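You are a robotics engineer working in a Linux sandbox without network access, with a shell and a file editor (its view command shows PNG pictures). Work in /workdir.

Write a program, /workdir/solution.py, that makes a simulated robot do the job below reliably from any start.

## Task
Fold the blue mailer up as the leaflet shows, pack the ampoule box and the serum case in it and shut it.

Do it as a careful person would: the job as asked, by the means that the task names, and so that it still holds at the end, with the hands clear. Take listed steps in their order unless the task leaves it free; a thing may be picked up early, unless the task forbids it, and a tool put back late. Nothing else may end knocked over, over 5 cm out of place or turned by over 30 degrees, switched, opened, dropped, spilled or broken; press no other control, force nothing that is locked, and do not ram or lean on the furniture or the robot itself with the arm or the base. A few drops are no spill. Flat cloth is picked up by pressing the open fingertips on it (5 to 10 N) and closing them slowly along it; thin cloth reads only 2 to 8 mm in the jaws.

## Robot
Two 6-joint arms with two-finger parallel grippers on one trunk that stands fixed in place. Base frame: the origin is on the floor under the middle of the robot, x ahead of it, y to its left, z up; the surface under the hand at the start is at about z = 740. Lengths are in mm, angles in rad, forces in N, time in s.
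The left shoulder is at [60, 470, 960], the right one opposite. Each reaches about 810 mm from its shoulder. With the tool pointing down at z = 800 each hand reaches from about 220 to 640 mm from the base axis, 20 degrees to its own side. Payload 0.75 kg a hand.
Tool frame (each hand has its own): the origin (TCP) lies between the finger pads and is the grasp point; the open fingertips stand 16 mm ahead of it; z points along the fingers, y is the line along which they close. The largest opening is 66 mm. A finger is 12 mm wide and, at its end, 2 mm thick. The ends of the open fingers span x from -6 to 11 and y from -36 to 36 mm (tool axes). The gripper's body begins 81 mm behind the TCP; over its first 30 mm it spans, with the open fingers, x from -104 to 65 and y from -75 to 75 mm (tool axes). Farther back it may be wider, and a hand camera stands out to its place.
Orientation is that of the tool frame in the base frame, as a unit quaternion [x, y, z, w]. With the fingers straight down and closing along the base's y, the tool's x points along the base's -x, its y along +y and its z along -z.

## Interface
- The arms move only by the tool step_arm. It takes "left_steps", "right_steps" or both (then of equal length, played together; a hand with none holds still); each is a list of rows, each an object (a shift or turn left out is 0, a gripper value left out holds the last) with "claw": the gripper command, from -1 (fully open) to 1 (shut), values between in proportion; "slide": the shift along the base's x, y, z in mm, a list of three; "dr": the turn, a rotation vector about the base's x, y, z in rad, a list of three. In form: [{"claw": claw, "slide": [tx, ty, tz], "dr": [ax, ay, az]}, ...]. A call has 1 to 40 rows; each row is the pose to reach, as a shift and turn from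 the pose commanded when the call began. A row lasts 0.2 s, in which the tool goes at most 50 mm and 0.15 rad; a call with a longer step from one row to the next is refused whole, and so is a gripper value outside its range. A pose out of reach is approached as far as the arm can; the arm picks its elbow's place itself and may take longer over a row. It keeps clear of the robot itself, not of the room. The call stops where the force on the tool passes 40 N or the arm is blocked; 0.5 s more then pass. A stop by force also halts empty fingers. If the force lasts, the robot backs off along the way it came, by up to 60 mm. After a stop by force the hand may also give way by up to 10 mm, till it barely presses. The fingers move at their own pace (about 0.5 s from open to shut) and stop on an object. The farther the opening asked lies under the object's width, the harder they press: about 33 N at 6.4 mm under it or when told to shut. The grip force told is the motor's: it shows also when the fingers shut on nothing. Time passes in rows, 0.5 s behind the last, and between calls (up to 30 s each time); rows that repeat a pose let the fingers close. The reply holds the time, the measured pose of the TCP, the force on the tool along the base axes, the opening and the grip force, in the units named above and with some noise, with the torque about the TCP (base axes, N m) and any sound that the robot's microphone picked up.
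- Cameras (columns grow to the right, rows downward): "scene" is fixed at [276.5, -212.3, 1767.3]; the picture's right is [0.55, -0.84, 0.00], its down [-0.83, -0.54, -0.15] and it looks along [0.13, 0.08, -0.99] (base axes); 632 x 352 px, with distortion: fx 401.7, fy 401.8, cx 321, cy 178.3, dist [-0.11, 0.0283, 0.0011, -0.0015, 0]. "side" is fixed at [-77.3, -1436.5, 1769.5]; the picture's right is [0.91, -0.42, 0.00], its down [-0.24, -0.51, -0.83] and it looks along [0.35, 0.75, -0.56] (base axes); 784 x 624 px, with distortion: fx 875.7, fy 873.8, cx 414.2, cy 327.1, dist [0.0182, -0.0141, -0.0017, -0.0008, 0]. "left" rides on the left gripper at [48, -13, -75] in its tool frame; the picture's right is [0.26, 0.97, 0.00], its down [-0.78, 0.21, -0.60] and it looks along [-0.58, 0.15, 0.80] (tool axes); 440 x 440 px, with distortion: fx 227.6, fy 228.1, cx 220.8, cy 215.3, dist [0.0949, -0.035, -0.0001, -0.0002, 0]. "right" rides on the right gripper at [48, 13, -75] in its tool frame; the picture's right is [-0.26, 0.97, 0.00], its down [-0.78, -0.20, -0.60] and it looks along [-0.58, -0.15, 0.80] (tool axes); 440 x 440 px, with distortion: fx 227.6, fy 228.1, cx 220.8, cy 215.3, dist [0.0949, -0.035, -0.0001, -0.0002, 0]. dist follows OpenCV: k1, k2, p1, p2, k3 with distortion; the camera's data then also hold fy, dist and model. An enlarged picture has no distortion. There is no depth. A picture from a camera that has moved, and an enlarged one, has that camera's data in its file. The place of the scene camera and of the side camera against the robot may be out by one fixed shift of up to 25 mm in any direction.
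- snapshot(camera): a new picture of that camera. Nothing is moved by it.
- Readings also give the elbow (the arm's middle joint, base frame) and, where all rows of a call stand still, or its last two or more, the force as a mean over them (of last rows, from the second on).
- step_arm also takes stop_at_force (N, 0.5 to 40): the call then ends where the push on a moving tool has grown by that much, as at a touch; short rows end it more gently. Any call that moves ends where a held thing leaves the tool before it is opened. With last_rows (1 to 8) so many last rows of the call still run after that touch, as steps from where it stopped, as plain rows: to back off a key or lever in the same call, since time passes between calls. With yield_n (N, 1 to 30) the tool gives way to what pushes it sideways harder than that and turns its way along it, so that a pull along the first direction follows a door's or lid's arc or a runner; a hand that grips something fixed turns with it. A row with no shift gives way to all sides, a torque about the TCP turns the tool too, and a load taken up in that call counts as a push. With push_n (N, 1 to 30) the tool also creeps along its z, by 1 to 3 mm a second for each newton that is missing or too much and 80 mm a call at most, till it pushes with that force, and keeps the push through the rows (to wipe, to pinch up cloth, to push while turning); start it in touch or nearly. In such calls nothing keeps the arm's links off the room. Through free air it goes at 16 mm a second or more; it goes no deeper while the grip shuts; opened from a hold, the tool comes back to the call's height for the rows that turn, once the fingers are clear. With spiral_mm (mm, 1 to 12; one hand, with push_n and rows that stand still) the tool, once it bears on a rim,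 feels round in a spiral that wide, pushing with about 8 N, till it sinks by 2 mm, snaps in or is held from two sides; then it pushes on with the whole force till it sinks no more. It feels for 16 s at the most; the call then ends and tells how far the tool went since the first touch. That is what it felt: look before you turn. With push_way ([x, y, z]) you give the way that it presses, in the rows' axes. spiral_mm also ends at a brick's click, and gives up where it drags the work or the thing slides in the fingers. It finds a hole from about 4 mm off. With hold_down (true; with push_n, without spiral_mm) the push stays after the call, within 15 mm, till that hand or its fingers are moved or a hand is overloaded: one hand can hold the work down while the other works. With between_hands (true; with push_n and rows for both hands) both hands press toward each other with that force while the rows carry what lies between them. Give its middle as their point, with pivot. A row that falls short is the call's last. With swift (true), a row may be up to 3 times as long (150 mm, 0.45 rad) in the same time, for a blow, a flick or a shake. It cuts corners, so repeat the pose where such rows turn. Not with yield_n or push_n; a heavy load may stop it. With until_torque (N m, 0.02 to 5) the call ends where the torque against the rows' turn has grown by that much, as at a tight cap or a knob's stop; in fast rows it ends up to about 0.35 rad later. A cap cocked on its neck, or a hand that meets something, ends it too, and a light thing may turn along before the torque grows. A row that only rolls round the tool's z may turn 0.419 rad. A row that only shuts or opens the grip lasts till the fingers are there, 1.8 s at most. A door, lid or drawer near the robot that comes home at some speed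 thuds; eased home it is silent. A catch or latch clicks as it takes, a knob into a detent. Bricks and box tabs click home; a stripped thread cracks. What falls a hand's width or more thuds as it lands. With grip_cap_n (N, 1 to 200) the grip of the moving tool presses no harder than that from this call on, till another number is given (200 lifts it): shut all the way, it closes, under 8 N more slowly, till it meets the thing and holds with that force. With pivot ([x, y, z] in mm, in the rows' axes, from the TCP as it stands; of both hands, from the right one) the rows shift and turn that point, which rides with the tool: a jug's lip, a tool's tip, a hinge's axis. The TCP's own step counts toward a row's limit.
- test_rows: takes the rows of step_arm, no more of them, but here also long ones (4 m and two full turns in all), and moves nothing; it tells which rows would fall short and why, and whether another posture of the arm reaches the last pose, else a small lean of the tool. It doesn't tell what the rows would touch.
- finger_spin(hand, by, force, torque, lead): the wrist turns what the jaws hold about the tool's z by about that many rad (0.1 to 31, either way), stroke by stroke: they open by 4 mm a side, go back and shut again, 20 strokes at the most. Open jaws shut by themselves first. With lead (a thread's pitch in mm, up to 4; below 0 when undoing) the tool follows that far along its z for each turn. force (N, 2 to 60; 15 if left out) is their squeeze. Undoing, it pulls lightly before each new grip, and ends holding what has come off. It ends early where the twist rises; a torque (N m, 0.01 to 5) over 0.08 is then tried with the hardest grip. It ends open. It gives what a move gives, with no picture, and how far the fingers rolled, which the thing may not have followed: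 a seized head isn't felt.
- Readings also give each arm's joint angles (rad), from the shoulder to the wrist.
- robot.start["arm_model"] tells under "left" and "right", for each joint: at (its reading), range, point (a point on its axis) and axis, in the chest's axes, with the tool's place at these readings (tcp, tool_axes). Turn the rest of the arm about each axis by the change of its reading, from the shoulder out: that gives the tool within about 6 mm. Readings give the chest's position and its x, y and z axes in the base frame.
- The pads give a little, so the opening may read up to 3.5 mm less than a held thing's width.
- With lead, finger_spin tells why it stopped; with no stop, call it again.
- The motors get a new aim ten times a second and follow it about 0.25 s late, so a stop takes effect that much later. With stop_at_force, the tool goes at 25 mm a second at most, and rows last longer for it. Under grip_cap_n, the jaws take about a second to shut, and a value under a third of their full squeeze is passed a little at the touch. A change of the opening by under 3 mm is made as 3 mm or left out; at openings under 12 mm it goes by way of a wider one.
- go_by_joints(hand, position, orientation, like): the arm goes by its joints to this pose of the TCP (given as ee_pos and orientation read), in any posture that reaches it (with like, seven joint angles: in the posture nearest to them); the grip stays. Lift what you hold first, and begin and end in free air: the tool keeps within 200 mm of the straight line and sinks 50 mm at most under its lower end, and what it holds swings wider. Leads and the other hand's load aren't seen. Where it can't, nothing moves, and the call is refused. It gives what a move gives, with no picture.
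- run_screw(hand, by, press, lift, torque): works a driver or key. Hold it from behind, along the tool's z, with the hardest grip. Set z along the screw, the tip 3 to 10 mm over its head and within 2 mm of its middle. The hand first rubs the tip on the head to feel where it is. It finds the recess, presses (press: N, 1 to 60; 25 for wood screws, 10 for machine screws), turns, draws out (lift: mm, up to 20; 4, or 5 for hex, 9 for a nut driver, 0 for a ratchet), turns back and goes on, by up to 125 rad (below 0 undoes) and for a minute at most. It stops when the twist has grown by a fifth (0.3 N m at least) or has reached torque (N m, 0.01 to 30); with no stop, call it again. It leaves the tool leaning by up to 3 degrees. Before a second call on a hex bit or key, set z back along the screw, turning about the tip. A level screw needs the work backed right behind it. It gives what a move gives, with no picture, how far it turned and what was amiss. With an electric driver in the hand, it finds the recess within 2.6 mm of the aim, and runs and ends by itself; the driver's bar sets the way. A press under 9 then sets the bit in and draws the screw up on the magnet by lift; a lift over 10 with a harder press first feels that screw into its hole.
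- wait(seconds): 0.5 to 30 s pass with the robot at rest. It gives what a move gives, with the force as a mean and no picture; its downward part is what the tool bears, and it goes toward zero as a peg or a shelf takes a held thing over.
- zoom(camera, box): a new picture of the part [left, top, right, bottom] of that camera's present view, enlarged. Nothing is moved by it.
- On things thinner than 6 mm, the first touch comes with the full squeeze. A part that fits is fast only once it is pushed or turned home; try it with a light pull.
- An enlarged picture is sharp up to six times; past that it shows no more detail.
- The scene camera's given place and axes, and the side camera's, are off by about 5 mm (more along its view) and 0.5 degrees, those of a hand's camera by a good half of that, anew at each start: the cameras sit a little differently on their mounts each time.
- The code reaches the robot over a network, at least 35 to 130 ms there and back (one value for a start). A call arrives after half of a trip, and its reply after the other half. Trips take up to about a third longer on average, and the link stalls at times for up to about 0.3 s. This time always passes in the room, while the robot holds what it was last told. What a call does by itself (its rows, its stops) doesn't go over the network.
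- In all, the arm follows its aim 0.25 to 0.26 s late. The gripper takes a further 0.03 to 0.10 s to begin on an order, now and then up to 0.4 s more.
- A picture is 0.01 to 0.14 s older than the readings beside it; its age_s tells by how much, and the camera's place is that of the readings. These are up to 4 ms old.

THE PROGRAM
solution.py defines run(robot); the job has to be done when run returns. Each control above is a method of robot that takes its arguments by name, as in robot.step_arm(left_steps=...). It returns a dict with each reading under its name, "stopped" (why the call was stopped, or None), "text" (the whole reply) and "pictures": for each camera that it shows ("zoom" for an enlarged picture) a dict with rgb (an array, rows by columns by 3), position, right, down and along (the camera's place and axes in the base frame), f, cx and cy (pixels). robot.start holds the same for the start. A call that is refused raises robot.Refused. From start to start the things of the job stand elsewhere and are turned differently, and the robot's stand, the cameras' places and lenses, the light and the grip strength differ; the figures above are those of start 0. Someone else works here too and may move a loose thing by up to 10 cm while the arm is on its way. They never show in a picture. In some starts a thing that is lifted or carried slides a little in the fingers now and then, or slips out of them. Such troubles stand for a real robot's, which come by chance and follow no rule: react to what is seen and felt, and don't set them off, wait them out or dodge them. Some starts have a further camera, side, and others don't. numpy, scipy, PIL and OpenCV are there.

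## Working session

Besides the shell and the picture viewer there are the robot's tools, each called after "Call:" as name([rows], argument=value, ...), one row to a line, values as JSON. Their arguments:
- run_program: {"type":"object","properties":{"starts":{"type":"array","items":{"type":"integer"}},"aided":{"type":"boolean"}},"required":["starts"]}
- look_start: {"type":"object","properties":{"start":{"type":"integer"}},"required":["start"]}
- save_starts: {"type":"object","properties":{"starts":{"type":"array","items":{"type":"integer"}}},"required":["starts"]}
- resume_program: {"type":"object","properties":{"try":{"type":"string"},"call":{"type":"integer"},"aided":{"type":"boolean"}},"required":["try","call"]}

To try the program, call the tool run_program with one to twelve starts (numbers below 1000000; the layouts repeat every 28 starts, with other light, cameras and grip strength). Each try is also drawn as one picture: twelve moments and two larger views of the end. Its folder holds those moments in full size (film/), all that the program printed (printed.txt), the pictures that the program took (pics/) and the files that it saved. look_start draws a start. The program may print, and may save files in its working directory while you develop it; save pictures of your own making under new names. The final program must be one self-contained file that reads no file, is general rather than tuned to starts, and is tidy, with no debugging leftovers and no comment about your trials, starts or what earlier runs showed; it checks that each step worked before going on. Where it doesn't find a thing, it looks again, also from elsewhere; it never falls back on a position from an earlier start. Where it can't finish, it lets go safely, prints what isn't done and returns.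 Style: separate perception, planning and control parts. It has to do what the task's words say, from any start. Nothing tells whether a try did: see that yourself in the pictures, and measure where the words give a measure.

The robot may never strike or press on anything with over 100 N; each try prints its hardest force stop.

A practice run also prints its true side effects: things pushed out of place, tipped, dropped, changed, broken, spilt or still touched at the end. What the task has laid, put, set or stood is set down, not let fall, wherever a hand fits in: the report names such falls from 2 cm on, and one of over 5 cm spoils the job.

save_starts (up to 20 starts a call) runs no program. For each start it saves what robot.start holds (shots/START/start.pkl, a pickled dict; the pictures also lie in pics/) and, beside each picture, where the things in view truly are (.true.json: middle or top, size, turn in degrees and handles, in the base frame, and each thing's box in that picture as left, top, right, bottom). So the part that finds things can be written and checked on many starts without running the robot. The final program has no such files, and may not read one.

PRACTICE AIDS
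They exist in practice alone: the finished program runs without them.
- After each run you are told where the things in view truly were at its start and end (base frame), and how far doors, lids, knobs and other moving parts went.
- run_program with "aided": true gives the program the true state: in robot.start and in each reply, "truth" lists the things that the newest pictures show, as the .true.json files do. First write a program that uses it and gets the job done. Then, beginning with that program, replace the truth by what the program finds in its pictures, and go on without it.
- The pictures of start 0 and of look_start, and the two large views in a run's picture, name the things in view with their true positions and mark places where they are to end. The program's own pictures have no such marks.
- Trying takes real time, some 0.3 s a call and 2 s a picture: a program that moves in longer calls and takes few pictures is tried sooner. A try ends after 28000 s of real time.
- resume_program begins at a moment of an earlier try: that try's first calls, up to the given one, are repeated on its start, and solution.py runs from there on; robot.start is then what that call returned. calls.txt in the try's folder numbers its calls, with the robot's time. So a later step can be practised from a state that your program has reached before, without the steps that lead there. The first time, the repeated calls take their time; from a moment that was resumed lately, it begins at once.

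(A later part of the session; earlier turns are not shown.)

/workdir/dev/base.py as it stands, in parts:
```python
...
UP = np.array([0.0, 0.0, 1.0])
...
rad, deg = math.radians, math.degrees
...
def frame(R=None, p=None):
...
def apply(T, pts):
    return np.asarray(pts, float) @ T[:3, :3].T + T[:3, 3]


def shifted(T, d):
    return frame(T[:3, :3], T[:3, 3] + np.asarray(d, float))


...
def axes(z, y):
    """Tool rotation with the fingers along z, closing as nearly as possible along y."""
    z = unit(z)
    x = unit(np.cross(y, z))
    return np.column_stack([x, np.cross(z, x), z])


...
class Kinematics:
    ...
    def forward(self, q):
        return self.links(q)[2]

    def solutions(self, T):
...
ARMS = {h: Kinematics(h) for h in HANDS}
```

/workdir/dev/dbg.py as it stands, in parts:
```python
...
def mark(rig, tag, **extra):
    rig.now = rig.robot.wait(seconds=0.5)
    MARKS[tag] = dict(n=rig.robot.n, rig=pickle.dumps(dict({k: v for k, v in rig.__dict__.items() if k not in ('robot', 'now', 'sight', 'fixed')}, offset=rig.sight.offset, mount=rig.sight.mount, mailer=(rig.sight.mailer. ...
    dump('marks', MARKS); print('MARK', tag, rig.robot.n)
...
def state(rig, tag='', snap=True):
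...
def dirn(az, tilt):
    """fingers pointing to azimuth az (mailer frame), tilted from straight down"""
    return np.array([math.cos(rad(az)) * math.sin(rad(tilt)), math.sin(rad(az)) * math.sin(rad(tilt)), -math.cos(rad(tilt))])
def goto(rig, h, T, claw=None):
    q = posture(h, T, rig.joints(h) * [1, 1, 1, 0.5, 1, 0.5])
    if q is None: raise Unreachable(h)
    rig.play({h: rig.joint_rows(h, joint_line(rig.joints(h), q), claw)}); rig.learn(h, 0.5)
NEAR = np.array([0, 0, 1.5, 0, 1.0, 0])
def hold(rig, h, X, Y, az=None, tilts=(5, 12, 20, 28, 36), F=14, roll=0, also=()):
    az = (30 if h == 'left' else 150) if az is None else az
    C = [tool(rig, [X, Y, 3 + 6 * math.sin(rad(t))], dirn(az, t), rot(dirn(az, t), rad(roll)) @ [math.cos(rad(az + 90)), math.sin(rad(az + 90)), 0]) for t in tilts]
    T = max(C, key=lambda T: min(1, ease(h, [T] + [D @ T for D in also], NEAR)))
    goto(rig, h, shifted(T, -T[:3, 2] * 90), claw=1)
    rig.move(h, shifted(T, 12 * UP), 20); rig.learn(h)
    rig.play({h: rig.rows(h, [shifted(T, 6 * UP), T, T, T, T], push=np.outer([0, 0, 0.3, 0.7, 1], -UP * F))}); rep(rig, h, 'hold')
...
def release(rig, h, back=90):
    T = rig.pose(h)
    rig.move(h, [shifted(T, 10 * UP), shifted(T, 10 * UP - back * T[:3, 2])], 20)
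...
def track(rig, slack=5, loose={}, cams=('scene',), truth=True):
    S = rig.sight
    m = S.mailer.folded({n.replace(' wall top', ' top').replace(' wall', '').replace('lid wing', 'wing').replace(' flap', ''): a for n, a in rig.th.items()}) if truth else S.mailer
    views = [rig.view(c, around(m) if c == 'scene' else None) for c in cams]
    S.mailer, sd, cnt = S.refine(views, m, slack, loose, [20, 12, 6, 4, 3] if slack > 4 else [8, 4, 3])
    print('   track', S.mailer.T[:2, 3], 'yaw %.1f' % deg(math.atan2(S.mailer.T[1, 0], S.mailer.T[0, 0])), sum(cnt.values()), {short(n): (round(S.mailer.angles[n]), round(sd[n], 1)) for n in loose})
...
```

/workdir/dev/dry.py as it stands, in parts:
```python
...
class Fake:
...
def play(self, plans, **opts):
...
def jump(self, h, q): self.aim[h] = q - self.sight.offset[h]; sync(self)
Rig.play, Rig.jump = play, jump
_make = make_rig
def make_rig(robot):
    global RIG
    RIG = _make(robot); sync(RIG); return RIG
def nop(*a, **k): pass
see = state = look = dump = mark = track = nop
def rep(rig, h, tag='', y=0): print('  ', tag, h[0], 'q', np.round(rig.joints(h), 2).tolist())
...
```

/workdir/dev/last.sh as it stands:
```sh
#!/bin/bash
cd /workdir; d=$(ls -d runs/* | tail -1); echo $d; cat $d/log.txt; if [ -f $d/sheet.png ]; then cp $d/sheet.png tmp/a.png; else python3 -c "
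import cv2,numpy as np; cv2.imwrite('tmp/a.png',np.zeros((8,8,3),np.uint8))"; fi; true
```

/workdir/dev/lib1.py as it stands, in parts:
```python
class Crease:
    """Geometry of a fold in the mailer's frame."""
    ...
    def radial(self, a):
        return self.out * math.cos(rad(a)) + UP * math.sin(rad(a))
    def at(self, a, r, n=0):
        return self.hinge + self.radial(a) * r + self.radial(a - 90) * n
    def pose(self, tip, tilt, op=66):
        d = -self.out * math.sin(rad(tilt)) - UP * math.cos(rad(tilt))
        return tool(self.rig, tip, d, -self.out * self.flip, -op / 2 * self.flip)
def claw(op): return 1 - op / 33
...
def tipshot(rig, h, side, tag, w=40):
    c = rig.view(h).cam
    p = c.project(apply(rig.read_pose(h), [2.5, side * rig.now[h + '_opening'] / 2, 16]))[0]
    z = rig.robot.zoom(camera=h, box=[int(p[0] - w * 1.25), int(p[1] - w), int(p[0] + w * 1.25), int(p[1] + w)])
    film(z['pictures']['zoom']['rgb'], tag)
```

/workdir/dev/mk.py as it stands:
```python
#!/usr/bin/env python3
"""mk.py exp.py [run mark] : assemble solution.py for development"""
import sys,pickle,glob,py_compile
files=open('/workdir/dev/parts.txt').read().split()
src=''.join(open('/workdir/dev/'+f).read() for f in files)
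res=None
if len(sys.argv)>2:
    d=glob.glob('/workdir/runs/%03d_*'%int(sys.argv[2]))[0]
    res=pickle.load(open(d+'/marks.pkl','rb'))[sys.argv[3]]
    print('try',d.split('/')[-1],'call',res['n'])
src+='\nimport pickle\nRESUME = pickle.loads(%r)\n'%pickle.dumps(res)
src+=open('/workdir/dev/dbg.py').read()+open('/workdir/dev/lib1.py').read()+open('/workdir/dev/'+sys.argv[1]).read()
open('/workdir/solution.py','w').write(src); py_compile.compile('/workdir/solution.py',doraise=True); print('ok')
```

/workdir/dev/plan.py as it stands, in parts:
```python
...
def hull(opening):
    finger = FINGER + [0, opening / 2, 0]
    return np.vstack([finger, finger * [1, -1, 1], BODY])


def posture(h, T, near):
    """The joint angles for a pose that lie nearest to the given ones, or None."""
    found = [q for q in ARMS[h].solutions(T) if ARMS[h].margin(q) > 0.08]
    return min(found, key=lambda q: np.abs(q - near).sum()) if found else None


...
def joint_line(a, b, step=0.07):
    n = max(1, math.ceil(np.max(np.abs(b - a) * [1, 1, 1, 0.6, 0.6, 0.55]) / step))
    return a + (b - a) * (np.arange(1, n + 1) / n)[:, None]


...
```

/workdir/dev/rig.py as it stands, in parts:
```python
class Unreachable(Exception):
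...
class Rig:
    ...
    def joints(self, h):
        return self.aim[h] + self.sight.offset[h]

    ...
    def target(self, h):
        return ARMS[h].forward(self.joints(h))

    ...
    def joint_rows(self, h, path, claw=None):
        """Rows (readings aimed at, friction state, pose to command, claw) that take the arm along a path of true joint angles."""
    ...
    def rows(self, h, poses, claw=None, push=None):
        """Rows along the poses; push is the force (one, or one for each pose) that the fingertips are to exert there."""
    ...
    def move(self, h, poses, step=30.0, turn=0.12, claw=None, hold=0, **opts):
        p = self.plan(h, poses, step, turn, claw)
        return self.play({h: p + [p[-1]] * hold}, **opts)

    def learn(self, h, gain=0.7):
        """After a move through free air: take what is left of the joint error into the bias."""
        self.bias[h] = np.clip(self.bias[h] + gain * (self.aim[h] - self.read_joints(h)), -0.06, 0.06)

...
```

Call:
resume_program(try="019_start1", call=112, aided=true)

```text
start 1: the program ran to its end; ended at 201 s after 64 calls; force stops 0; side effects: trial box is still touched; picture: runs/022_start1/film.png
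truly, at the start (base frame, mm): blue mailer middle [380.0, -159.0, 741.0], turned -94.0 degrees; ampoule box middle [359.0, 198.0, 749.0], turned 43.0 degrees; blue mailer inside top [384.0, -160.0, 743.0], turned -94.0 degrees; serum case middle [412.0, -496.0, 749.0], turned 93.0 degrees; blue mailer left inner wall middle [392.0, 31.0, 741.0], turned to 0.0 degrees (shut 90.0, open 0.0); blue mailer left wall top middle [390.0, -2.0, 741.0], turned to 0.0 degrees (shut 90.0, open 0.0); blue mailer left outer wall middle [388.0, -36.0, 741.0], turned to -0.0 degrees (shut 90.0, open 0.0); blue mailer left front ear middle [299.0, -38.0, 741.0], turned to -0.0 degrees (shut 90.0, open 0.0); blue mailer right inner wall middle [367.0, -350.0, 741.0], turned to 0.0 degrees (shut 90.0, open 0.0); blue mailer right wall top middle [369.0, -317.0, 741.0], turned to 0.0 degrees (shut 90.0, open 0.0); blue mailer left back ear middle [475.0, -49.0, 741.0], turned to 0.0 degrees (shut 90.0, open 0.0); blue mailer right outer wall middle [372.0, -283.0, 741.0], turned to -0.0 degrees (shut 90.0, open 0.0); blue mailer right back ear middle [460.0, -281.0, 741.0], turned to 0.0 degrees (shut 90.0, open 0.0); blue mailer right front ear middle [284.0, -269.0, 741.0], turned to -0.0 degrees (shut 90.0, open 0.0); blue mailer front wall middle [291.0, -154.0, 741.0], turned to 0.0 degrees (shut 90.0, open 0.0); blue mailer back wall middle [469.0, -165.0, 741.0], turned to -0.0 degrees (shut 90.0, open 0.0)
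truly, at the end (base frame, mm): blue mailer middle [373.0, -82.0, 741.0], turned -87.0 degrees; ampoule box middle [359.0, 198.0, 749.0], turned 43.0 degrees; blue mailer inside top [377.0, -82.0, 743.0], turned -87.0 degrees; serum case middle [412.0, -496.0, 749.0], turned 93.0 degrees; blue mailer back wall middle [463.0, -76.0, 742.0], turned to 0.1 degrees (shut 90.0, open 0.0); blue mailer right front ear middle [292.0, -203.0, 742.0], turned to 0.7 degrees (shut 90.0, open 0.0); blue mailer left outer wall middle [366.0, 42.0, 742.0], turned to 0.3 degrees (shut 90.0, open 0.0); blue mailer left back ear middle [454.0, 39.0, 742.0], turned to 0.1 degrees (shut 90.0, open 0.0); blue mailer front wall middle [284.0, -87.0, 742.0], turned to 1.0 degrees (shut 90.0, open 0.0); blue mailer left wall top middle [364.0, 76.0, 742.0], turned to 0.5 degrees (shut 90.0, open 0.0); blue mailer right outer wall middle [381.0, -206.0, 742.0], turned to 0.2 degrees (shut 90.0, open 0.0); blue mailer left front ear middle [278.0, 29.0, 742.0], turned to 0.0 degrees (shut 90.0, open 0.0); blue mailer left inner wall middle [362.0, 109.0, 742.0], turned to -0.0 degrees (shut 90.0, open 0.0); blue mailer lid middle [551.0, -71.0, 742.0], turned to -0.1 degrees (shut 90.0, open 0.0); blue mailer left lid wing middle [545.0, 33.0, 742.0], turned to 0.0 degrees (shut 90.0, open 0.0); blue mailer right wall top middle [383.0, -239.0, 742.0], turned to 4.9 degrees (shut 90.0, open 0.0)
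truly, parts that move: blue mailer left inner wall turns from 90 (shut) to 0 (open) degrees: 0 at the start, 0 to 0 on the way, -0 at the end; blue mailer left wall top turns from 90 (shut) to 0 (open) degrees: 0 at the start, 0 to 0.6 on the way, 0.5 at the end; blue mailer left outer wall turns from 90 (shut) to 0 (open) degrees: -0 at the start, -0 to 0.4 on the way, 0.3 at the end; blue mailer left front ear turns from 90 (shut) to 0 (open) degrees: -0 at the start, -0 to -0 on the way, 0 at the end; blue mailer right inner wall turns from 90 (shut) to 0 (open) degrees: 0 at the start, 0 to 4.7 on the way, 4.7 at the end; blue mailer right wall top turns from 90 (shut) to 0 (open) degrees: 0 at the start, 0 to 4.9 on the way, 4.9 at the end; blue mailer left back ear turns from 90 (shut) to 0 (open) degrees: 0 at the start, 0 to 0.1 on the way, 0.1 at the end; blue mailer right outer wall turns from 90 (shut) to 0 (open) degrees: -0 at the start, -0 to 0.2 on the way, 0.2 at the end
```

```bash
/workdir/dev/last.sh
```

```text
runs/022_start1
  down r tip [  69.1 -123.6    2.2] aim [  70. -124.   -0.] F [11.  -8.1 11. ] q -0.13 0.60 2.70 op 66.0  
  cap r tip [  66.8 -119.4    2. ] aim [  70.  -117.9    0.5] F [ 6.5 -7.7 12.4] q -0.13 0.60 2.70 op 53.8  
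    grip 3.3
[] t=177 ([366.0, -81.0, 741.0], -91.0, 0) RIW=5 RWT=5
  8 r tip [  67.8 -108.9   11.6] aim [  70.  -110.4   11.8] F [-1.6  1.3 -5.9] q -0.13 0.63 2.69 op 40.0  
    grip 0.1
[] t=179 ([367.0, -82.0, 741.0], -90.0, 0) FW=1 RWT=5
  16 r tip [ 69.9 -92.1  21.7] aim [ 70.  -93.6  22.1] F [-1.8  1.8 -4.6] q -0.12 0.66 2.68 op 10.2  
    grip 0.1
[] t=181 ([367.0, -82.0, 741.0], -90.0, 0) FW=1 RWT=5
  28 r tip [ 69.2 -83.2  33.1] aim [ 70.  -83.4  35.4] F [ 0.9 -1.5 -5.2] q -0.11 0.70 2.66 op 0.0  
    grip 14.1
[] t=183 ([367.0, -82.0, 741.0], -90.0, 0) FW=1 RWT=5
[rest] t=184 ([367.0, -82.0, 741.0], -90.0, 0) FW=1 RWT=5
  down r tip [  66.5 -121.9    2.2] aim [  70. -124.   -0.] F [ 6.3 -4.6  7.4] q -0.13 0.60 2.70 op 66.0  
  cap r tip [  66.  -109.2    1.5] aim [  70.  -106.7    1.5] F [ 4.8 -7.6  7.9] q -0.13 0.60 2.70 op 31.2  
    grip 7.9
[] t=194 ([371.0, -81.0, 741.0], -88.0, 0) RWT=5
  8 r tip [ 66.5 -96.5  13.3] aim [ 70.  -97.7  12.9] F [ 2.1 -0.5 -5.4] q -0.13 0.63 2.69 op 14.5  
    grip 0.1
[] t=196 ([373.0, -82.0, 741.0], -87.0, 0) FW=1 RWT=5
  16 r tip [ 66.7 -88.3  23.3] aim [ 70.  -88.6  22.6] F [ 0.9 -0.7 -6.7] q -0.12 0.66 2.68 op 0.0  
    grip 9.0
[] t=197 ([373.0, -82.0, 741.0], -87.0, 0) FW=1 RWT=5
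  28 r tip [ 67.  -83.   35.9] aim [ 70.  -83.4  35.4] F [ 0.4 -1.5 -6.2] q -0.11 0.70 2.66 op 0.0  
    grip 9.1
[] t=199 ([373.0, -82.0, 741.0], -87.0, 0) FW=1 RWT=5
[rest] t=201 ([373.0, -82.0, 741.0], -87.0, 0) FW=1 RWT=5
```

View /workdir/tmp/a.png

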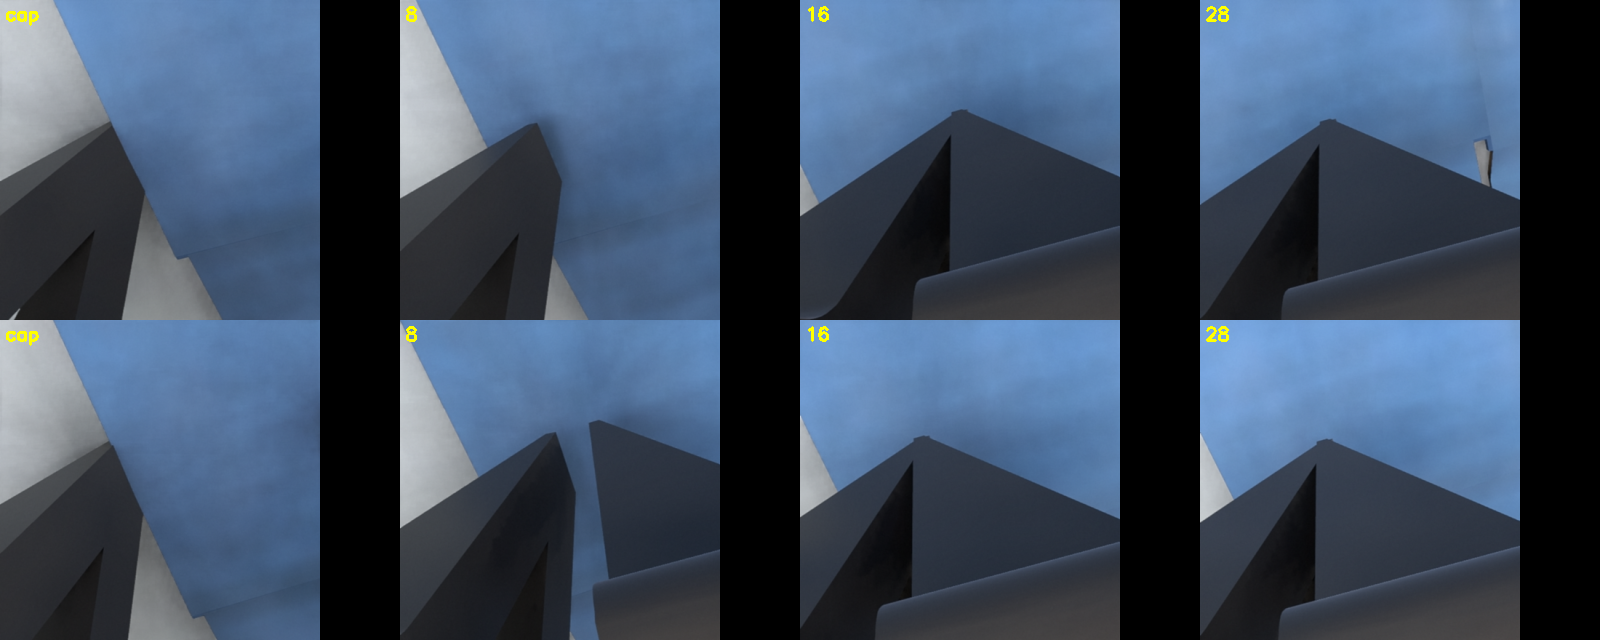

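```bash
cd /workdir/dev; cat >> lib1.py <<'EOF'
def pin(rig, h, X, Y, az, tilt, F=16, op=66):
    R = axes(dirn(az, tilt), [math.cos(rad(az + 90)), math.sin(rad(az + 90)), 0])
    T = rig.sight.mailer.T @ frame(R, np.array([X, Y, 3.5]) - R @ [8, 0, 16])
    goto(rig, h, shifted(T, -T[:3, 2] * 60 + UP * 40), claw=claw(op))
    rig.move(h, shifted(T, 12 * UP), 20); rig.learn(h)
    rig.play({h: rig.rows(h, [shifted(T, 6 * UP), T, T, T, T], push=np.outer([0, 0, 0.3, 0.7, 1], -UP * F))}); rep(rig, h, 'pin')
    return T
def caplift(rig, h, c, r, cap=6, top=28, grip=0, come=True, tilt=5, shots=False):
    P = lambda a, r, dz=0: c.pose(c.at(a, r) + UP * dz, tilt)
    def tell(tag):
        rep(rig, h, tag, -c.flip * rig.now[h + '_opening'] / 2); print('    grip', rig.now[h + '_finger_force']); state(rig)
        if shots: tipshot(rig, h, -c.flip, tag)
    if come: goto(rig, h, P(0, r + 15, 80), claw=-1)
    rig.move(h, P(0, r + 6, 10), 15, claw=-1, hold=2); rig.learn(h)
    rig.play({h: rig.rows(h, [P(0, r + 4, 4), P(0, r + 4, 0), P(0, r + 4, -1.5), P(0, r + 4, -1.5)])}); rep(rig, h, 'down', -33 * c.flip)
    rig.play({h: rig.rows(h, [P(0, r + 4, -1.5)] * 3, claw=1)}, grip_cap_n=cap); tell('cap')
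    a0 = deg(grip / r)
    for A in (np.arange(a0 + 2, a0 + 9, 2), np.arange(a0 + 10, top + 1, 3)):
        rig.play({h: rig.rows(h, [P(a, r + 4, -grip) for a in A])}); tell('%d' % A[-1])
    return P
EOF
cat > e15.py <<'EOF'
def main(robot):
    rig = make_rig(robot); S = rig.sight
    h = 'right'; track(rig, truth=False)
    pin(rig, 'left', 0, 22, -10, 55)
    c = Crease(rig, [25, -59, 1.5], [0, -1, 0], 1); r = 62
    P = caplift(rig, h, c, r, 6, shots=True)
    rig.move(h, P(28, r + 20), 8, claw=-1); state(rig, 'rest')
    mark(rig, 'front')
EOF
python3 mk.py e15.py 18 placed; python3 dry.py
```

```text
try 018_start1 call 57
ok
   !! ['left'] line [817, 799] ['body z -22.25']
   pin l q [0.82, 1.08, 1.22, 1.32, 0.73, -1.94]
   !! ['right'] line [819, 807, 583] ['hands 34.27', 'stand 9.47']
   !! ['right'] line [819, 808] ['hands 33.49', 'stand 5.26']
   down r q [1.08, 0.56, 1.85, -0.12, 0.69, 2.74]
   !! ['right'] line [819, 809] ['hands 33.59', 'stand 5.26']
   cap r q [1.08, 0.56, 1.85, -0.12, 0.69, 2.74]
    grip 0.2Traceback (most recent call last):
  File "/workdir/dev/dry.py", line 34, in <module>
    main(Fake())
    ~~~~^^^^^^^^
  File "<string>", line 819, in main
  File "<string>", line 809, in caplift
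  File "<string>", line 805, in tell
  File "<string>", line 790, in tipshot
  File "<string>", line 600, in view
AttributeError: 'Fake' object has no attribute 'snapshot'
```

```bash
cd /workdir/dev; sed -i 's/shifted(T, -T\[:3, 2\] \* 60 + UP \* 40)/shifted(T, -T[:3, 2] * 40 + UP * 110)/' lib1.py; sed -i 's/see = state = look/tipshot = see = state = look/' dry.py; sed -i 's/-10, 55)/-5, 45)/; s/\[25, -59/[35, -59/' e15.py; python3 mk.py e15.py 18 placed; python3 dry.py
```

```text
try 018_start1 call 57
ok
   !! ['left'] line [817, 799] ['body z -3.52']
   pin l q [0.87, 1.03, 1.21, 1.01, 0.62, -1.57]
   !! ['right'] line [819, 807, 583] ['hands 20.00', 'stand 9.47']
   !! ['right'] line [819, 808] ['hands 19.05', 'stand 5.22']
   down r q [1.07, 0.54, 1.89, -0.12, 0.67, 2.74]
   !! ['right'] line [819, 809] ['hands 19.06', 'stand 5.22']
   cap r q [1.07, 0.54, 1.89, -0.12, 0.67, 2.74]
    grip 0.2
   !! ['right'] line [819, 812] ['hands 17.79', 'stand 5.26']
   8 r q [1.06, 0.52, 1.89, -0.12, 0.7, 2.73]
    grip 0.2
   !! ['right'] line [819, 812] ['hands 17.63', 'stand 10.93']
   28 r q [1.05, 0.48, 1.87, -0.11, 0.76, 2.7]
    grip 0.2
   !! ['right'] line [820, 583] ['hands 26.54']
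```

```bash
cd /workdir/dev; python3 - <<'EOF'
s=open('dbg.py').read()
s=s.replace("""    if q is None: raise Unreachable(h)
    rig.play({h: rig.joint_rows(h, joint_line(rig.joints(h), q), claw)}); rig.learn(h, 0.5)""","""    if q is None: raise Unreachable(h)
    A = rig.target(h)
    for up in (0, 40, 80, 120):
        a, b = posture(h, shifted(A, UP * up), rig.joints(h)), posture(h, shifted(T, UP * up), q)
        if a is None or b is None: break
        path = np.vstack([joint_line(rig.joints(h), a), joint_line(a, b), joint_line(b, q)])
        low = [apply(ARMS[h].forward(p), hull(66))[:, 2].min() for p in path]
        if min(low) > min(low[0], low[-1], 820) - 3: break
    rig.play({h: rig.joint_rows(h, path, claw)}); rig.learn(h, 0.5)""")
open('dbg.py','w').write(s)
EOF
python3 mk.py e15.py 18 placed; python3 dry.py | head -4
```

```text
try 018_start1 call 57
ok
   !! ['left'] line [824, 806] ['body z -3.52']
   pin l q [0.87, 1.03, 1.21, 1.01, 0.62, -1.57]
   !! ['right'] line [826, 814, 583] ['hands 20.00', 'stand 9.47']
   !! ['right'] line [826, 815] ['hands 19.05', 'stand 5.22']
```

```bash
cd /workdir/dev; cat > /tmp/x.py <<'EOF'
src=open('/workdir/dev/dry.py').read().replace('main(Fake())','')
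exec(src)
rig=make_rig(Fake()); np.set_printoptions(precision=2)
print(rig.joints('left'), rig.target('left'))
R = axes(dirn(-5,45), [math.cos(rad(85)), math.sin(rad(85)), 0])
T = rig.sight.mailer.T @ frame(R, np.array([0, 22, 3.5]) - R @ [8, 0, 16])
T=shifted(T, -T[:3, 2] * 40 + UP * 110); print(ARMS['left'].solutions(T), rig.joints('left')*[1,1,1,.5,1,.5])
EOF
python3 /tmp/x.py
```

```text
[ 0.32 -0.16  2.16  0.    1.14  0.32] [[ -1.  -0.   0. 330.]
 [  0.   1.  -0. 380.]
 [ -0.  -0.  -1. 940.]
 [  0.   0.   0.   1.]]
[array([ 0.83,  0.67,  1.3 ,  0.84,  0.77, -1.34]), array([ 0.83,  0.67,  1.3 , -2.3 , -0.77,  1.81])] [ 0.32 -0.16  2.16  0.    1.14  0.16]
```

```bash
cd /workdir/dev; sed -i 's/^Rig.play, Rig.jump = play, jump/Rig.play, Rig.jump = play, jump; Rig.STIFFNESS = Rig.STIFFNESS * 1e3/' dry.py; python3 dry.py | grep '!!'
```

```text
   !! ['right'] line [826, 813, 734] ['hands 34.86']
   !! ['right'] line [826, 814, 583] ['hands 27.23', 'stand 9.47']
   !! ['right'] line [826, 815] ['hands 26.81', 'stand 5.22']
   !! ['right'] line [826, 816] ['hands 28.81', 'stand 5.22']
   !! ['right'] line [826, 819] ['hands 24.79', 'stand 5.26']
   !! ['right'] line [826, 819] ['hands 15.96', 'stand 10.93']
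   !! ['right'] line [827, 583] ['hands 20.31']
```

Call:
resume_program(try="018_start1", call=57, aided=true)

```text
start 1: the program ran to its end; ended at 145 s after 32 calls; force stops 0; side effects: trial box is still touched; picture: runs/023_start1/film.png
truly, at the start (base frame, mm): blue mailer middle [380.0, -159.0, 741.0], turned -94.0 degrees; ampoule box middle [359.0, 198.0, 749.0], turned 43.0 degrees; blue mailer inside top [384.0, -160.0, 743.0], turned -94.0 degrees; serum case middle [412.0, -496.0, 749.0], turned 93.0 degrees; blue mailer left inner wall middle [392.0, 31.0, 741.0], turned to 0.0 degrees (shut 90.0, open 0.0); blue mailer left wall top middle [390.0, -2.0, 741.0], turned to 0.0 degrees (shut 90.0, open 0.0); blue mailer left outer wall middle [388.0, -36.0, 741.0], turned to -0.0 degrees (shut 90.0, open 0.0); blue mailer left front ear middle [299.0, -38.0, 741.0], turned to -0.0 degrees (shut 90.0, open 0.0); blue mailer right inner wall middle [367.0, -350.0, 741.0], turned to 0.0 degrees (shut 90.0, open 0.0); blue mailer right wall top middle [369.0, -317.0, 741.0], turned to 0.0 degrees (shut 90.0, open 0.0); blue mailer left back ear middle [475.0, -49.0, 741.0], turned to 0.0 degrees (shut 90.0, open 0.0); blue mailer right outer wall middle [372.0, -283.0, 741.0], turned to -0.0 degrees (shut 90.0, open 0.0); blue mailer right back ear middle [460.0, -281.0, 741.0], turned to 0.0 degrees (shut 90.0, open 0.0); blue mailer right front ear middle [284.0, -269.0, 741.0], turned to -0.0 degrees (shut 90.0, open 0.0); blue mailer front wall middle [291.0, -154.0, 741.0], turned to 0.0 degrees (shut 90.0, open 0.0); blue mailer back wall middle [469.0, -165.0, 741.0], turned to -0.0 degrees (shut 90.0, open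 0.0)
truly, at the end (base frame, mm): blue mailer middle [369.0, -83.0, 741.0], turned -90.0 degrees; ampoule box middle [359.0, 198.0, 749.0], turned 43.0 degrees; blue mailer inside top [373.0, -83.0, 743.0], turned -90.0 degrees; serum case middle [412.0, -496.0, 749.0], turned 93.0 degrees; blue mailer front wall middle [280.0, -83.0, 741.0], turned to 0.0 degrees (shut 90.0, open 0.0); blue mailer back wall middle [458.0, -82.0, 742.0], turned to 0.1 degrees (shut 90.0, open 0.0); blue mailer right front ear middle [281.0, -199.0, 742.0], turned to 0.1 degrees (shut 90.0, open 0.0); blue mailer left outer wall middle [368.0, 41.0, 742.0], turned to 0.4 degrees (shut 90.0, open 0.0); blue mailer left back ear middle [457.0, 34.0, 742.0], turned to 0.2 degrees (shut 90.0, open 0.0); blue mailer right outer wall middle [369.0, -207.0, 742.0], turned to 0.3 degrees (shut 90.0, open 0.0); blue mailer right back ear middle [457.0, -199.0, 742.0], turned to 0.1 degrees (shut 90.0, open 0.0); blue mailer left wall top middle [368.0, 75.0, 742.0], turned to 0.5 degrees (shut 90.0, open 0.0); blue mailer left front ear middle [280.0, 33.0, 742.0], turned to 0.1 degrees (shut 90.0, open 0.0); blue mailer lid middle [546.0, -82.0, 742.0], turned to -0.0 degrees (shut 90.0, open 0.0); blue mailer right wall top middle [369.0, -241.0, 742.0], turned to 0.6 degrees (shut 90.0, open 0.0); blue mailer left inner wall middle [368.0, 108.0, 742.0], turned to -0.0 degrees (shut 90.0, open 0.0)
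truly, parts that move: blue mailer left inner wall turns from 90 (shut) to 0 (open) degrees: 0 at the start, 0 to 0 on the way, -0 at the end; blue mailer left wall top turns from 90 (shut) to 0 (open) degrees: 0 at the start, 0 to 0.6 on the way, 0.5 at the end; blue mailer left outer wall turns from 90 (shut) to 0 (open) degrees: -0 at the start, -0.1 to 0.4 on the way, 0.4 at the end; blue mailer left front ear turns from 90 (shut) to 0 (open) degrees: -0 at the start, -0 to 0.1 on the way, 0.1 at the end; blue mailer right inner wall turns from 90 (shut) to 0 (open) degrees: 0 at the start, 0 to 0 on the way, -0 at the end; blue mailer right wall top turns from 90 (shut) to 0 (open) degrees: 0 at the start, 0 to 0.7 on the way, 0.6 at the end; blue mailer left back ear turns from 90 (shut) to 0 (open) degrees: 0 at the start, 0 to 0.2 on the way, 0.2 at the end; blue mailer right outer wall turns from 90 (shut) to 0 (open) degrees: -0 at the start, -0.1 to 0.3 on the way, 0.3 at the end
```

```bash
/workdir/dev/last.sh
```

```text
runs/023_start1
   track [366.  -81.5] yaw -90.3 [746. 720.] {}
  pin l tip [ 3.  20.7  6.1] aim [-10.7  11.7 -27. ] F [ 7.   6.9 19.8] q 1.01 0.62 -1.57 op 65.8  
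  down r tip [  30.4 -122.9    2.2] aim [  35. -125.    0.] F [ 3.6 -2.   3.6] q -0.12 0.67 2.73 op 65.8  
  cap r tip [  29.9 -116.     2.1] aim [  35.  -112.5    1.1] F [ 4.3 -7.   6.7] q -0.12 0.67 2.73 op 41.0  
    grip 3.9
[] t=137 ([367.0, -83.0, 741.0], -90.0, 0) 
  8 r tip [  29.9 -115.4    9.2] aim [  35.  -108.9   12. ] F [-4.1 -5.8 -6.8] q -0.12 0.70 2.73 op 35.0  
    grip 3.9
[] t=139 ([368.0, -83.0, 741.0], -90.0, 0) FW=7
  28 r tip [ 32.6 -89.6  35.4] aim [ 35.  -89.1  34.9] F [ 2.3 -2.  -5.1] q -0.11 0.76 2.70 op 9.5  
    grip 0.1
[] t=141 ([369.0, -83.0, 741.0], -90.0, 0) 
[rest] t=143 ([369.0, -83.0, 741.0], -90.0, 0) 
MARK front 89
```

```bash
cd /workdir/dev; cat >> lib1.py <<'EOF'
def chain(c, a1, b, rho, n=1.5):
    return c.at(a1, 61.2) + c.radial(a1 + b / 2) * 6.7 + c.radial(a1 + b) * rho + c.radial(a1 + b - 90) * n
def dense(keys, n=3):
    keys = np.array(keys, float); t = np.arange((len(keys) - 1) * n + 1) / n
    return np.column_stack([np.interp(t, np.arange(len(keys)), k) for k in keys.T])
EOF
cat > e16.py <<'EOF'
def main(robot):
    rig = make_rig(robot); S = rig.sight
    h = 'right'; track(rig, truth=False)
    pin(rig, 'left', -65, 0, 0, 45)
    c = Crease(rig, [161, 0, 1.5], [1, 0, 0], 1); r = 60.5
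    P = caplift(rig, h, c, r, 6, top=40)
    rig.move(h, P(40, r + 25), 8, claw=-1); state(rig, 'rest')
    mark(rig, 'lifted')
    c = Crease(rig, [93.2, 0, 1.5], [1, 0, 0], 1)
    a1, b = rig.th.get('right outer wall', 0), rig.th['right inner wall'] + rig.th['right wall top']
    e = chain(c, a1, b, 60.5); d = c.radial(245)
    rig.move(h, c.pose([e[0] + 10, 0, 12], 25), 15); rig.learn(h)
    rig.move(h, [c.pose([e[0] + 4, 0, 1.5], 25), c.pose([e[0] - 6, 0, 1.5], 25)], 5); see(rig, 'under', (150, 0, 30), cam='scene')
    for keys in ([(0, b), (10, 22), (20, 32), (35, 50)], [(35, 50), (50, 65), (70, 75), (88, 90)], [(88, 90), (90, 105), (90, 120)]):
        rig.move(h, [c.pose(chain(c, a, b, 60.5) + d * 12 if a + b < 115 else chain(c, a, b, 48), 25) for a, b in dense(keys)], 15); rep(rig, h, 'A', -33); see(rig, str(keys[-1]), (100, 0, 60))
    rig.move(h, [c.pose(chain(c, 80, 70, 48, 25), 25), c.pose(chain(c, 45, 55, 48, 40), 25)]); see(rig, 'rest', (100, 0, 60))
    mark(rig, 'prefold')
EOF
python3 mk.py e16.py 18 placed; sed -i 's/^def nop.*/def nop(*a, **k): pass\nclass Th(dict):\n    def __missing__(self, k): return 5.0\nRig.th = Th()/' dry.py; sed -i 's/RIG = _make(robot); sync(RIG)/RIG = _make(robot); RIG.th = Th(RIG.th); sync(RIG)/' dry.py; python3 dry.py | grep -v grip
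```

```text
try 018_start1 call 57
ok
   pin l q [0.84, 0.8, 1.61, 1.4, 0.5, -1.95]
   down r q [0.52, 0.45, 2.09, 0.14, 0.57, 0.41]
   cap r q [0.52, 0.45, 2.09, 0.14, 0.57, 0.41]
   8 r q [0.52, 0.42, 2.09, 0.13, 0.6, 0.42]
   40 r q [0.56, 0.35, 2.05, 0.11, 0.7, 0.48]
   !! ['right'] line [837, 583] ['-step -0.33']
   A r q [0.53, 0.24, 2.05, 0.59, 0.71, 0.11]
   !! ['right'] line [840, 583] ['hands 34.20']
   A r q [0.75, 0.44, 1.79, 0.52, 0.67, 0.37]
   !! ['right'] line [840, 583] ['hands 33.24']
   A r q [0.74, 0.5, 1.81, 0.58, 0.6, 0.3]
```

Call:
resume_program(try="018_start1", call=57, aided=true)

```text
start 1: the program ran to its end; ended at 159 s after 53 calls; force stops 0; side effects: trial box is still touched; picture: runs/024_start1/film.png
truly, at the start (base frame, mm): blue mailer middle [380.0, -159.0, 741.0], turned -94.0 degrees; ampoule box middle [359.0, 198.0, 749.0], turned 43.0 degrees; blue mailer inside top [384.0, -160.0, 743.0], turned -94.0 degrees; serum case middle [412.0, -496.0, 749.0], turned 93.0 degrees; blue mailer left inner wall middle [392.0, 31.0, 741.0], turned to 0.0 degrees (shut 90.0, open 0.0); blue mailer left wall top middle [390.0, -2.0, 741.0], turned to 0.0 degrees (shut 90.0, open 0.0); blue mailer left outer wall middle [388.0, -36.0, 741.0], turned to -0.0 degrees (shut 90.0, open 0.0); blue mailer left front ear middle [299.0, -38.0, 741.0], turned to -0.0 degrees (shut 90.0, open 0.0); blue mailer right inner wall middle [367.0, -350.0, 741.0], turned to 0.0 degrees (shut 90.0, open 0.0); blue mailer right wall top middle [369.0, -317.0, 741.0], turned to 0.0 degrees (shut 90.0, open 0.0); blue mailer left back ear middle [475.0, -49.0, 741.0], turned to 0.0 degrees (shut 90.0, open 0.0);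 blue mailer right outer wall middle [372.0, -283.0, 741.0], turned to -0.0 degrees (shut 90.0, open 0.0); blue mailer right back ear middle [460.0, -281.0, 741.0], turned to 0.0 degrees (shut 90.0, open 0.0); blue mailer right front ear middle [284.0, -269.0, 741.0], turned to -0.0 degrees (shut 90.0, open 0.0); blue mailer front wall middle [291.0, -154.0, 741.0], turned to 0.0 degrees (shut 90.0, open 0.0); blue mailer back wall middle [469.0, -165.0, 741.0], turned to -0.0 degrees (shut 90.0, open 0.0)
truly, at the end (base frame, mm): blue mailer middle [367.0, -83.0, 741.0], turned -90.0 degrees; ampoule box middle [359.0, 198.0, 749.0], turned 43.0 degrees; blue mailer inside top [371.0, -83.0, 743.0], turned -90.0 degrees; serum case middle [412.0, -496.0, 749.0], turned 93.0 degrees; blue mailer right inner wall middle [367.0, -205.0, 824.0], turned to 52.4 degrees (shut 90.0, open 0.0); blue mailer left outer wall middle [367.0, 41.0, 742.0], turned to 0.0 degrees (shut 90.0, open 0.0); blue mailer right wall top middle [367.0, -215.0, 793.0], turned to 7.2 degrees (shut 90.0, open 0.0); blue mailer left wall top middle [367.0, 75.0, 742.0], turned to 0.6 degrees (shut 90.0, open 0.0); blue mailer left front ear middle [279.0, 34.0, 742.0], turned to 0.0 degrees (shut 90.0, open 0.0); blue mailer left back ear middle [455.0, 34.0, 742.0], turned to 0.0 degrees (shut 90.0, open 0.0); blue mailer right outer wall middle [367.0, -195.0, 766.0], turned to 52.3 degrees (shut 90.0, open 0.0); blue mailer front wall middle [278.0, -82.0, 742.0], turned to 0.1 degrees (shut 90.0, open 0.0); blue mailer back wall middle [457.0, -83.0, 741.0], turned to 0.0 degrees (shut 90.0, open 0.0); blue mailer left inner wall middle [367.0, 109.0, 742.0], turned to -0.0 degrees (shut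 90.0, open 0.0); blue mailer right front ear middle [279.0, -199.0, 742.0], turned to 0.1 degrees (shut 90.0, open 0.0); blue mailer right back ear middle [455.0, -199.0, 742.0], turned to 0.1 degrees (shut 90.0, open 0.0)
truly, parts that move: blue mailer left inner wall turns from 90 (shut) to 0 (open) degrees: 0 at the start, 0 to 0 on the way, -0 at the end; blue mailer left wall top turns from 90 (shut) to 0 (open) degrees: 0 at the start, 0 to 0.6 on the way, 0.6 at the end; blue mailer left outer wall turns from 90 (shut) to 0 (open) degrees: -0 at the start, -0 to 0.1 on the way, 0 at the end; blue mailer left front ear turns from 90 (shut) to 0 (open) degrees: -0 at the start, -0 to -0 on the way, 0 at the end; blue mailer right inner wall turns from 90 (shut) to 0 (open) degrees: 0 at the start, 0 to 103.2 on the way, 52.4 at the end; blue mailer right wall top turns from 90 (shut) to 0 (open) degrees: 0 at the start, 0 to 18.4 on the way, 7.2 at the end; blue mailer left back ear turns from 90 (shut) to 0 (open) degrees: 0 at the start, 0 to 0 on the way, 0 at the end; blue mailer right outer wall turns from 90 (shut) to 0 (open) degrees: -0 at the start, -0 to 100.5 on the way, 52.3 at the end
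```

```bash
/workdir/dev/last.sh
```

```text
runs/024_start1
   track [365.8 -81.5] yaw -90.3 [746. 721.] {}
  pin l tip [-61.6   0.4   7. ] aim [-74.2  -8.5 -20.2] F [ 5.1  5.2 17.5] q 1.38 0.49 -1.95 op 65.8  
  down r tip [225.    0.1   1. ] aim [225.5  -0.    0. ] F [ 5.7 -5.9  6.3] q 0.14 0.57 0.41 op 66.0  
  cap r tip [219.4   1.6   0.6] aim [216.5  -0.    0.8] F [ 7.7 -4.5  8.7] q 0.14 0.57 0.41 op 48.0  
    grip 4.1
[] t=134 ([367.0, -83.0, 741.0], -90.0, 0) 
  8 r tip [219.1   2.    9.7] aim [213.4  -0.   11.5] F [ 5.5  1.5 -5.4] q 0.13 0.60 0.42 op 43.0  
    grip 4.1
[] t=136 ([367.0, -83.0, 741.0], -90.0, 0) RIW=2 ROW=3 RWT=2
  40 r tip [194.    0.4  44.5] aim [189.9  -0.   44.8] F [ 3.3  1.4 -2.8] q 0.11 0.70 0.48 op 24.8  
    grip 0.5
[] t=140 ([367.0, -83.0, 741.0], -90.0, 0) RIW=40 ROW=1 RWT=16
[rest] t=142 ([367.0, -83.0, 741.0], -90.0, 0) RIW=16 RWT=3
MARK lifted 83
[under] t=146 ([367.0, -83.0, 741.0], -90.0, 0) RIW=16 RWT=3
  A r tip [150.4   0.2  89.4] aim [148.4   0.   91.7] F [ 3.7 -3.4 -3.8] q 0.59 0.71 0.11 op 66.0  
[(35, 50)] t=150 ([367.0, -83.0, 741.0], -90.0, 0) RIW=41 ROW=32 RWT=17
  A r tip [42.6  1.3 72.5] aim [42.8  0.  70.7] F [ 5.3 -4.2  4. ] q 0.52 0.67 0.37 op 65.8  
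[(88, 90)] t=153 ([367.0, -83.0, 741.0], -90.0, 0) RIW=66 ROW=96 RWT=18
  A r tip [44.7  0.3 44.1] aim [45.1  0.  43.3] F [-2.8  2.4  5.9] q 0.58 0.60 0.30 op 65.8  
[(90, 120)] t=155 ([367.0, -83.0, 741.0], -90.0, 0) RIW=103 ROW=100 RWT=18
[rest] t=158 ([367.0, -83.0, 741.0], -90.0, 0) RIW=52 ROW=52 RWT=7
MARK prefold 110
```

View /workdir/tmp/a.png

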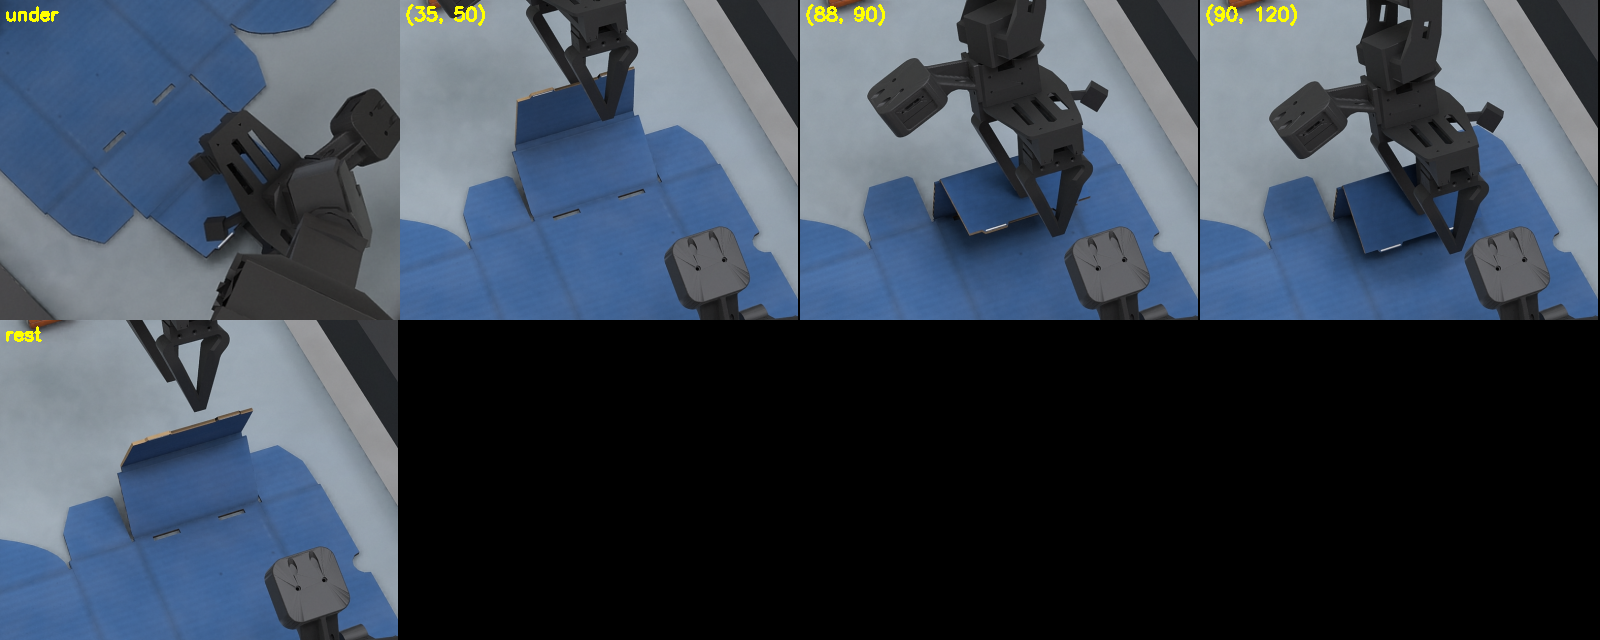

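```bash
cd /workdir/dev; cat > e17.py <<'EOF'
def main(robot):
    rig = make_rig(robot); S = rig.sight
    h = 'right'
    c = Crease(rig, [93.2, 0, 1.5], [1, 0, 0], 1)
    B = lambda a, b, t, op=66, n=2.5: c.pose(chain(c, a, b, 45, n), t, -op)
    rig.move(h, [shifted(B(52, 59, 20, n=25), UP * 30), B(52, 59, 20, n=15)], 15, grip_cap_n=200); rig.learn(h)
    rig.move(h, [B(*k) for k in dense([(52, 59, 20), (60, 65, 20), (75, 80, 15), (90, 100, 10), (90, 120, 5), (90, 140, 0)])], 15); rep(rig, h, 'B', 33); see(rig, 'B', (90, 0, 40), 120)
    rig.play({h: rig.rows(h, [B(90, 140, 0, o) for o in (60, 52, 45, 40)], claw=[claw(o) for o in (60, 52, 45, 40)])}); see(rig, '40', (90, 0, 40), 120)
    for o, z in ((32, 27), (24, 24), (17, 22), (12, 21), (8, 20), (3, 20)):
        rig.play({h: rig.rows(h, [c.pose([95.5, 0, z], 0, o)] * 3, claw=claw(o))}); rep(rig, h, 'sq', -o / 2); print('   grip', rig.now['right_finger_force']); see(rig, str(o), (90, 0, 40), 120)
    rig.move(h, c.pose([95.5, 0, 20], 0, 8), claw=claw(40), hold=3); see(rig, 'open', (90, 0, 40), 120)
    rig.move(h, c.pose([95.5, 0, 130], 0, 8)); see(rig, 'open', (90, 0, 40), 120)
    release(rig, 'left'); track(rig)
    pin(rig, 'left', 0, 22, -5, 45, F=20)
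    c = Crease(rig, [35, -59, 1.5], [0, -1, 0], 1); r = 62
    P = caplift(rig, h, c, r, 11, top=37)
    rig.move(h, P(37, r + 25), 8, claw=-1); state(rig, 'rest')
    mark(rig, 'front')
EOF
python3 mk.py e17.py 24 prefold; python3 dry.py | grep '!!'
```

```text
try 024_start1 call 110
ok
   !! ['left'] line [838, 746, 583] ['body z 13.00']
   !! ['left'] line [839, 805, 583] ['hands 20.03']
   !! ['right'] line [841, 813, 734] ['hands 10.70']
   !! ['right'] line [841, 814, 583] ['hands 27.23', 'stand 9.47']
   !! ['right'] line [841, 815] ['hands 26.81', 'stand 5.27']
   !! ['right'] line [841, 816] ['hands 28.80', 'stand 5.27']
   !! ['right'] line [841, 819] ['hands 24.79', 'stand 5.31']
   !! ['right'] line [841, 819] ['hands 10.45', 'stand 10.93']
   !! ['right'] line [842, 583] ['hands 14.91']
```

Call:
resume_program(try="024_start1", call=110, aided=true)

```text
start 1: the program ran to its end; ended at 214 s after 78 calls; force stops 1, the hardest at 40 N; side effects: trial box is still touched; picture: runs/025_start1/film.png
truly, at the start (base frame, mm): blue mailer middle [380.0, -159.0, 741.0], turned -94.0 degrees; ampoule box middle [359.0, 198.0, 749.0], turned 43.0 degrees; blue mailer inside top [384.0, -160.0, 743.0], turned -94.0 degrees; serum case middle [412.0, -496.0, 749.0], turned 93.0 degrees; blue mailer left inner wall middle [392.0, 31.0, 741.0], turned to 0.0 degrees (shut 90.0, open 0.0); blue mailer left wall top middle [390.0, -2.0, 741.0], turned to 0.0 degrees (shut 90.0, open 0.0); blue mailer left outer wall middle [388.0, -36.0, 741.0], turned to -0.0 degrees (shut 90.0, open 0.0); blue mailer left front ear middle [299.0, -38.0, 741.0], turned to -0.0 degrees (shut 90.0, open 0.0); blue mailer right inner wall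 middle [367.0, -350.0, 741.0], turned to 0.0 degrees (shut 90.0, open 0.0); blue mailer right wall top middle [369.0, -317.0, 741.0], turned to 0.0 degrees (shut 90.0, open 0.0); blue mailer left back ear middle [475.0, -49.0, 741.0], turned to 0.0 degrees (shut 90.0, open 0.0); blue mailer right outer wall middle [372.0, -283.0, 741.0], turned to -0.0 degrees (shut 90.0, open 0.0); blue mailer right back ear middle [460.0, -281.0, 741.0], turned to 0.0 degrees (shut 90.0, open 0.0); blue mailer right front ear middle [284.0, -269.0, 741.0], turned to -0.0 degrees (shut 90.0, open 0.0); blue mailer front wall middle [291.0, -154.0, 741.0], turned to 0.0 degrees (shut 90.0, open 0.0); blue mailer back wall middle [469.0, -165.0, 741.0], turned to -0.0 degrees (shut 90.0, open 0.0)
truly, at the end (base frame, mm): blue mailer middle [378.0, -79.0, 742.0], turned -88.0 degrees; ampoule box middle [359.0, 198.0, 749.0], turned 43.0 degrees; blue mailer inside top [382.0, -79.0, 743.0], turned -88.0 degrees; serum case middle [412.0, -496.0, 749.0], turned 93.0 degrees; blue mailer back wall middle [468.0, -76.0, 741.0], turned to -0.0 degrees (shut 90.0, open 0.0); blue mailer front wall middle [289.0, -82.0, 742.0], turned to 0.2 degrees (shut 90.0, open 0.0); blue mailer right front ear middle [294.0, -198.0, 742.0], turned to 0.3 degrees (shut 90.0, open 0.0); blue mailer right outer wall middle [382.0, -191.0, 765.0], turned to 50.5 degrees (shut 90.0, open 0.0); blue mailer left outer wall middle [374.0, 45.0, 742.0], turned to 0.0 degrees (shut 90.0, open 0.0); blue mailer right inner wall middle [382.0, -187.0, 808.0], turned to 92.3 degrees (shut 90.0, open 0.0); blue mailer left back ear middle [462.0, 40.0, 742.0], turned to 0.5 degrees (shut 90.0, open 0.0); blue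 mailer right wall top middle [383.0, -212.0, 792.0], turned to 11.1 degrees (shut 90.0, open 0.0); blue mailer right back ear middle [471.0, -192.0, 742.0], turned to 0.2 degrees (shut 90.0, open 0.0); blue mailer left front ear middle [286.0, 34.0, 742.0], turned to 0.5 degrees (shut 90.0, open 0.0); blue mailer left wall top middle [373.0, 79.0, 742.0], turned to 0.4 degrees (shut 90.0, open 0.0); blue mailer lid middle [556.0, -72.0, 741.0], turned to 0.0 degrees (shut 90.0, open 0.0)
truly, parts that move: blue mailer left inner wall turns from 90 (shut) to 0 (open) degrees: 0 at the start, 0 to 0 on the way, -0 at the end; blue mailer left wall top turns from 90 (shut) to 0 (open) degrees: 0 at the start, 0 to 0.6 on the way, 0.4 at the end; blue mailer left outer wall turns from 90 (shut) to 0 (open) degrees: -0 at the start, -0 to 0.4 on the way, 0 at the end; blue mailer left front ear turns from 90 (shut) to 0 (open) degrees: -0 at the start, -0 to 0.6 on the way, 0.5 at the end; blue mailer right inner wall turns from 90 (shut) to 0 (open) degrees: 0 at the start, 0 to 154.4 on the way, 92.3 at the end; blue mailer right wall top turns from 90 (shut) to 0 (open) degrees: 0 at the start, 0 to 25.8 on the way, 11.1 at the end; blue mailer left back ear turns from 90 (shut) to 0 (open) degrees: 0 at the start, 0 to 0.5 on the way, 0.5 at the end; blue mailer right outer wall turns from 90 (shut) to 0 (open) degrees: -0 at the start, -0 to 100.5 on the way, 50.5 at the end
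```

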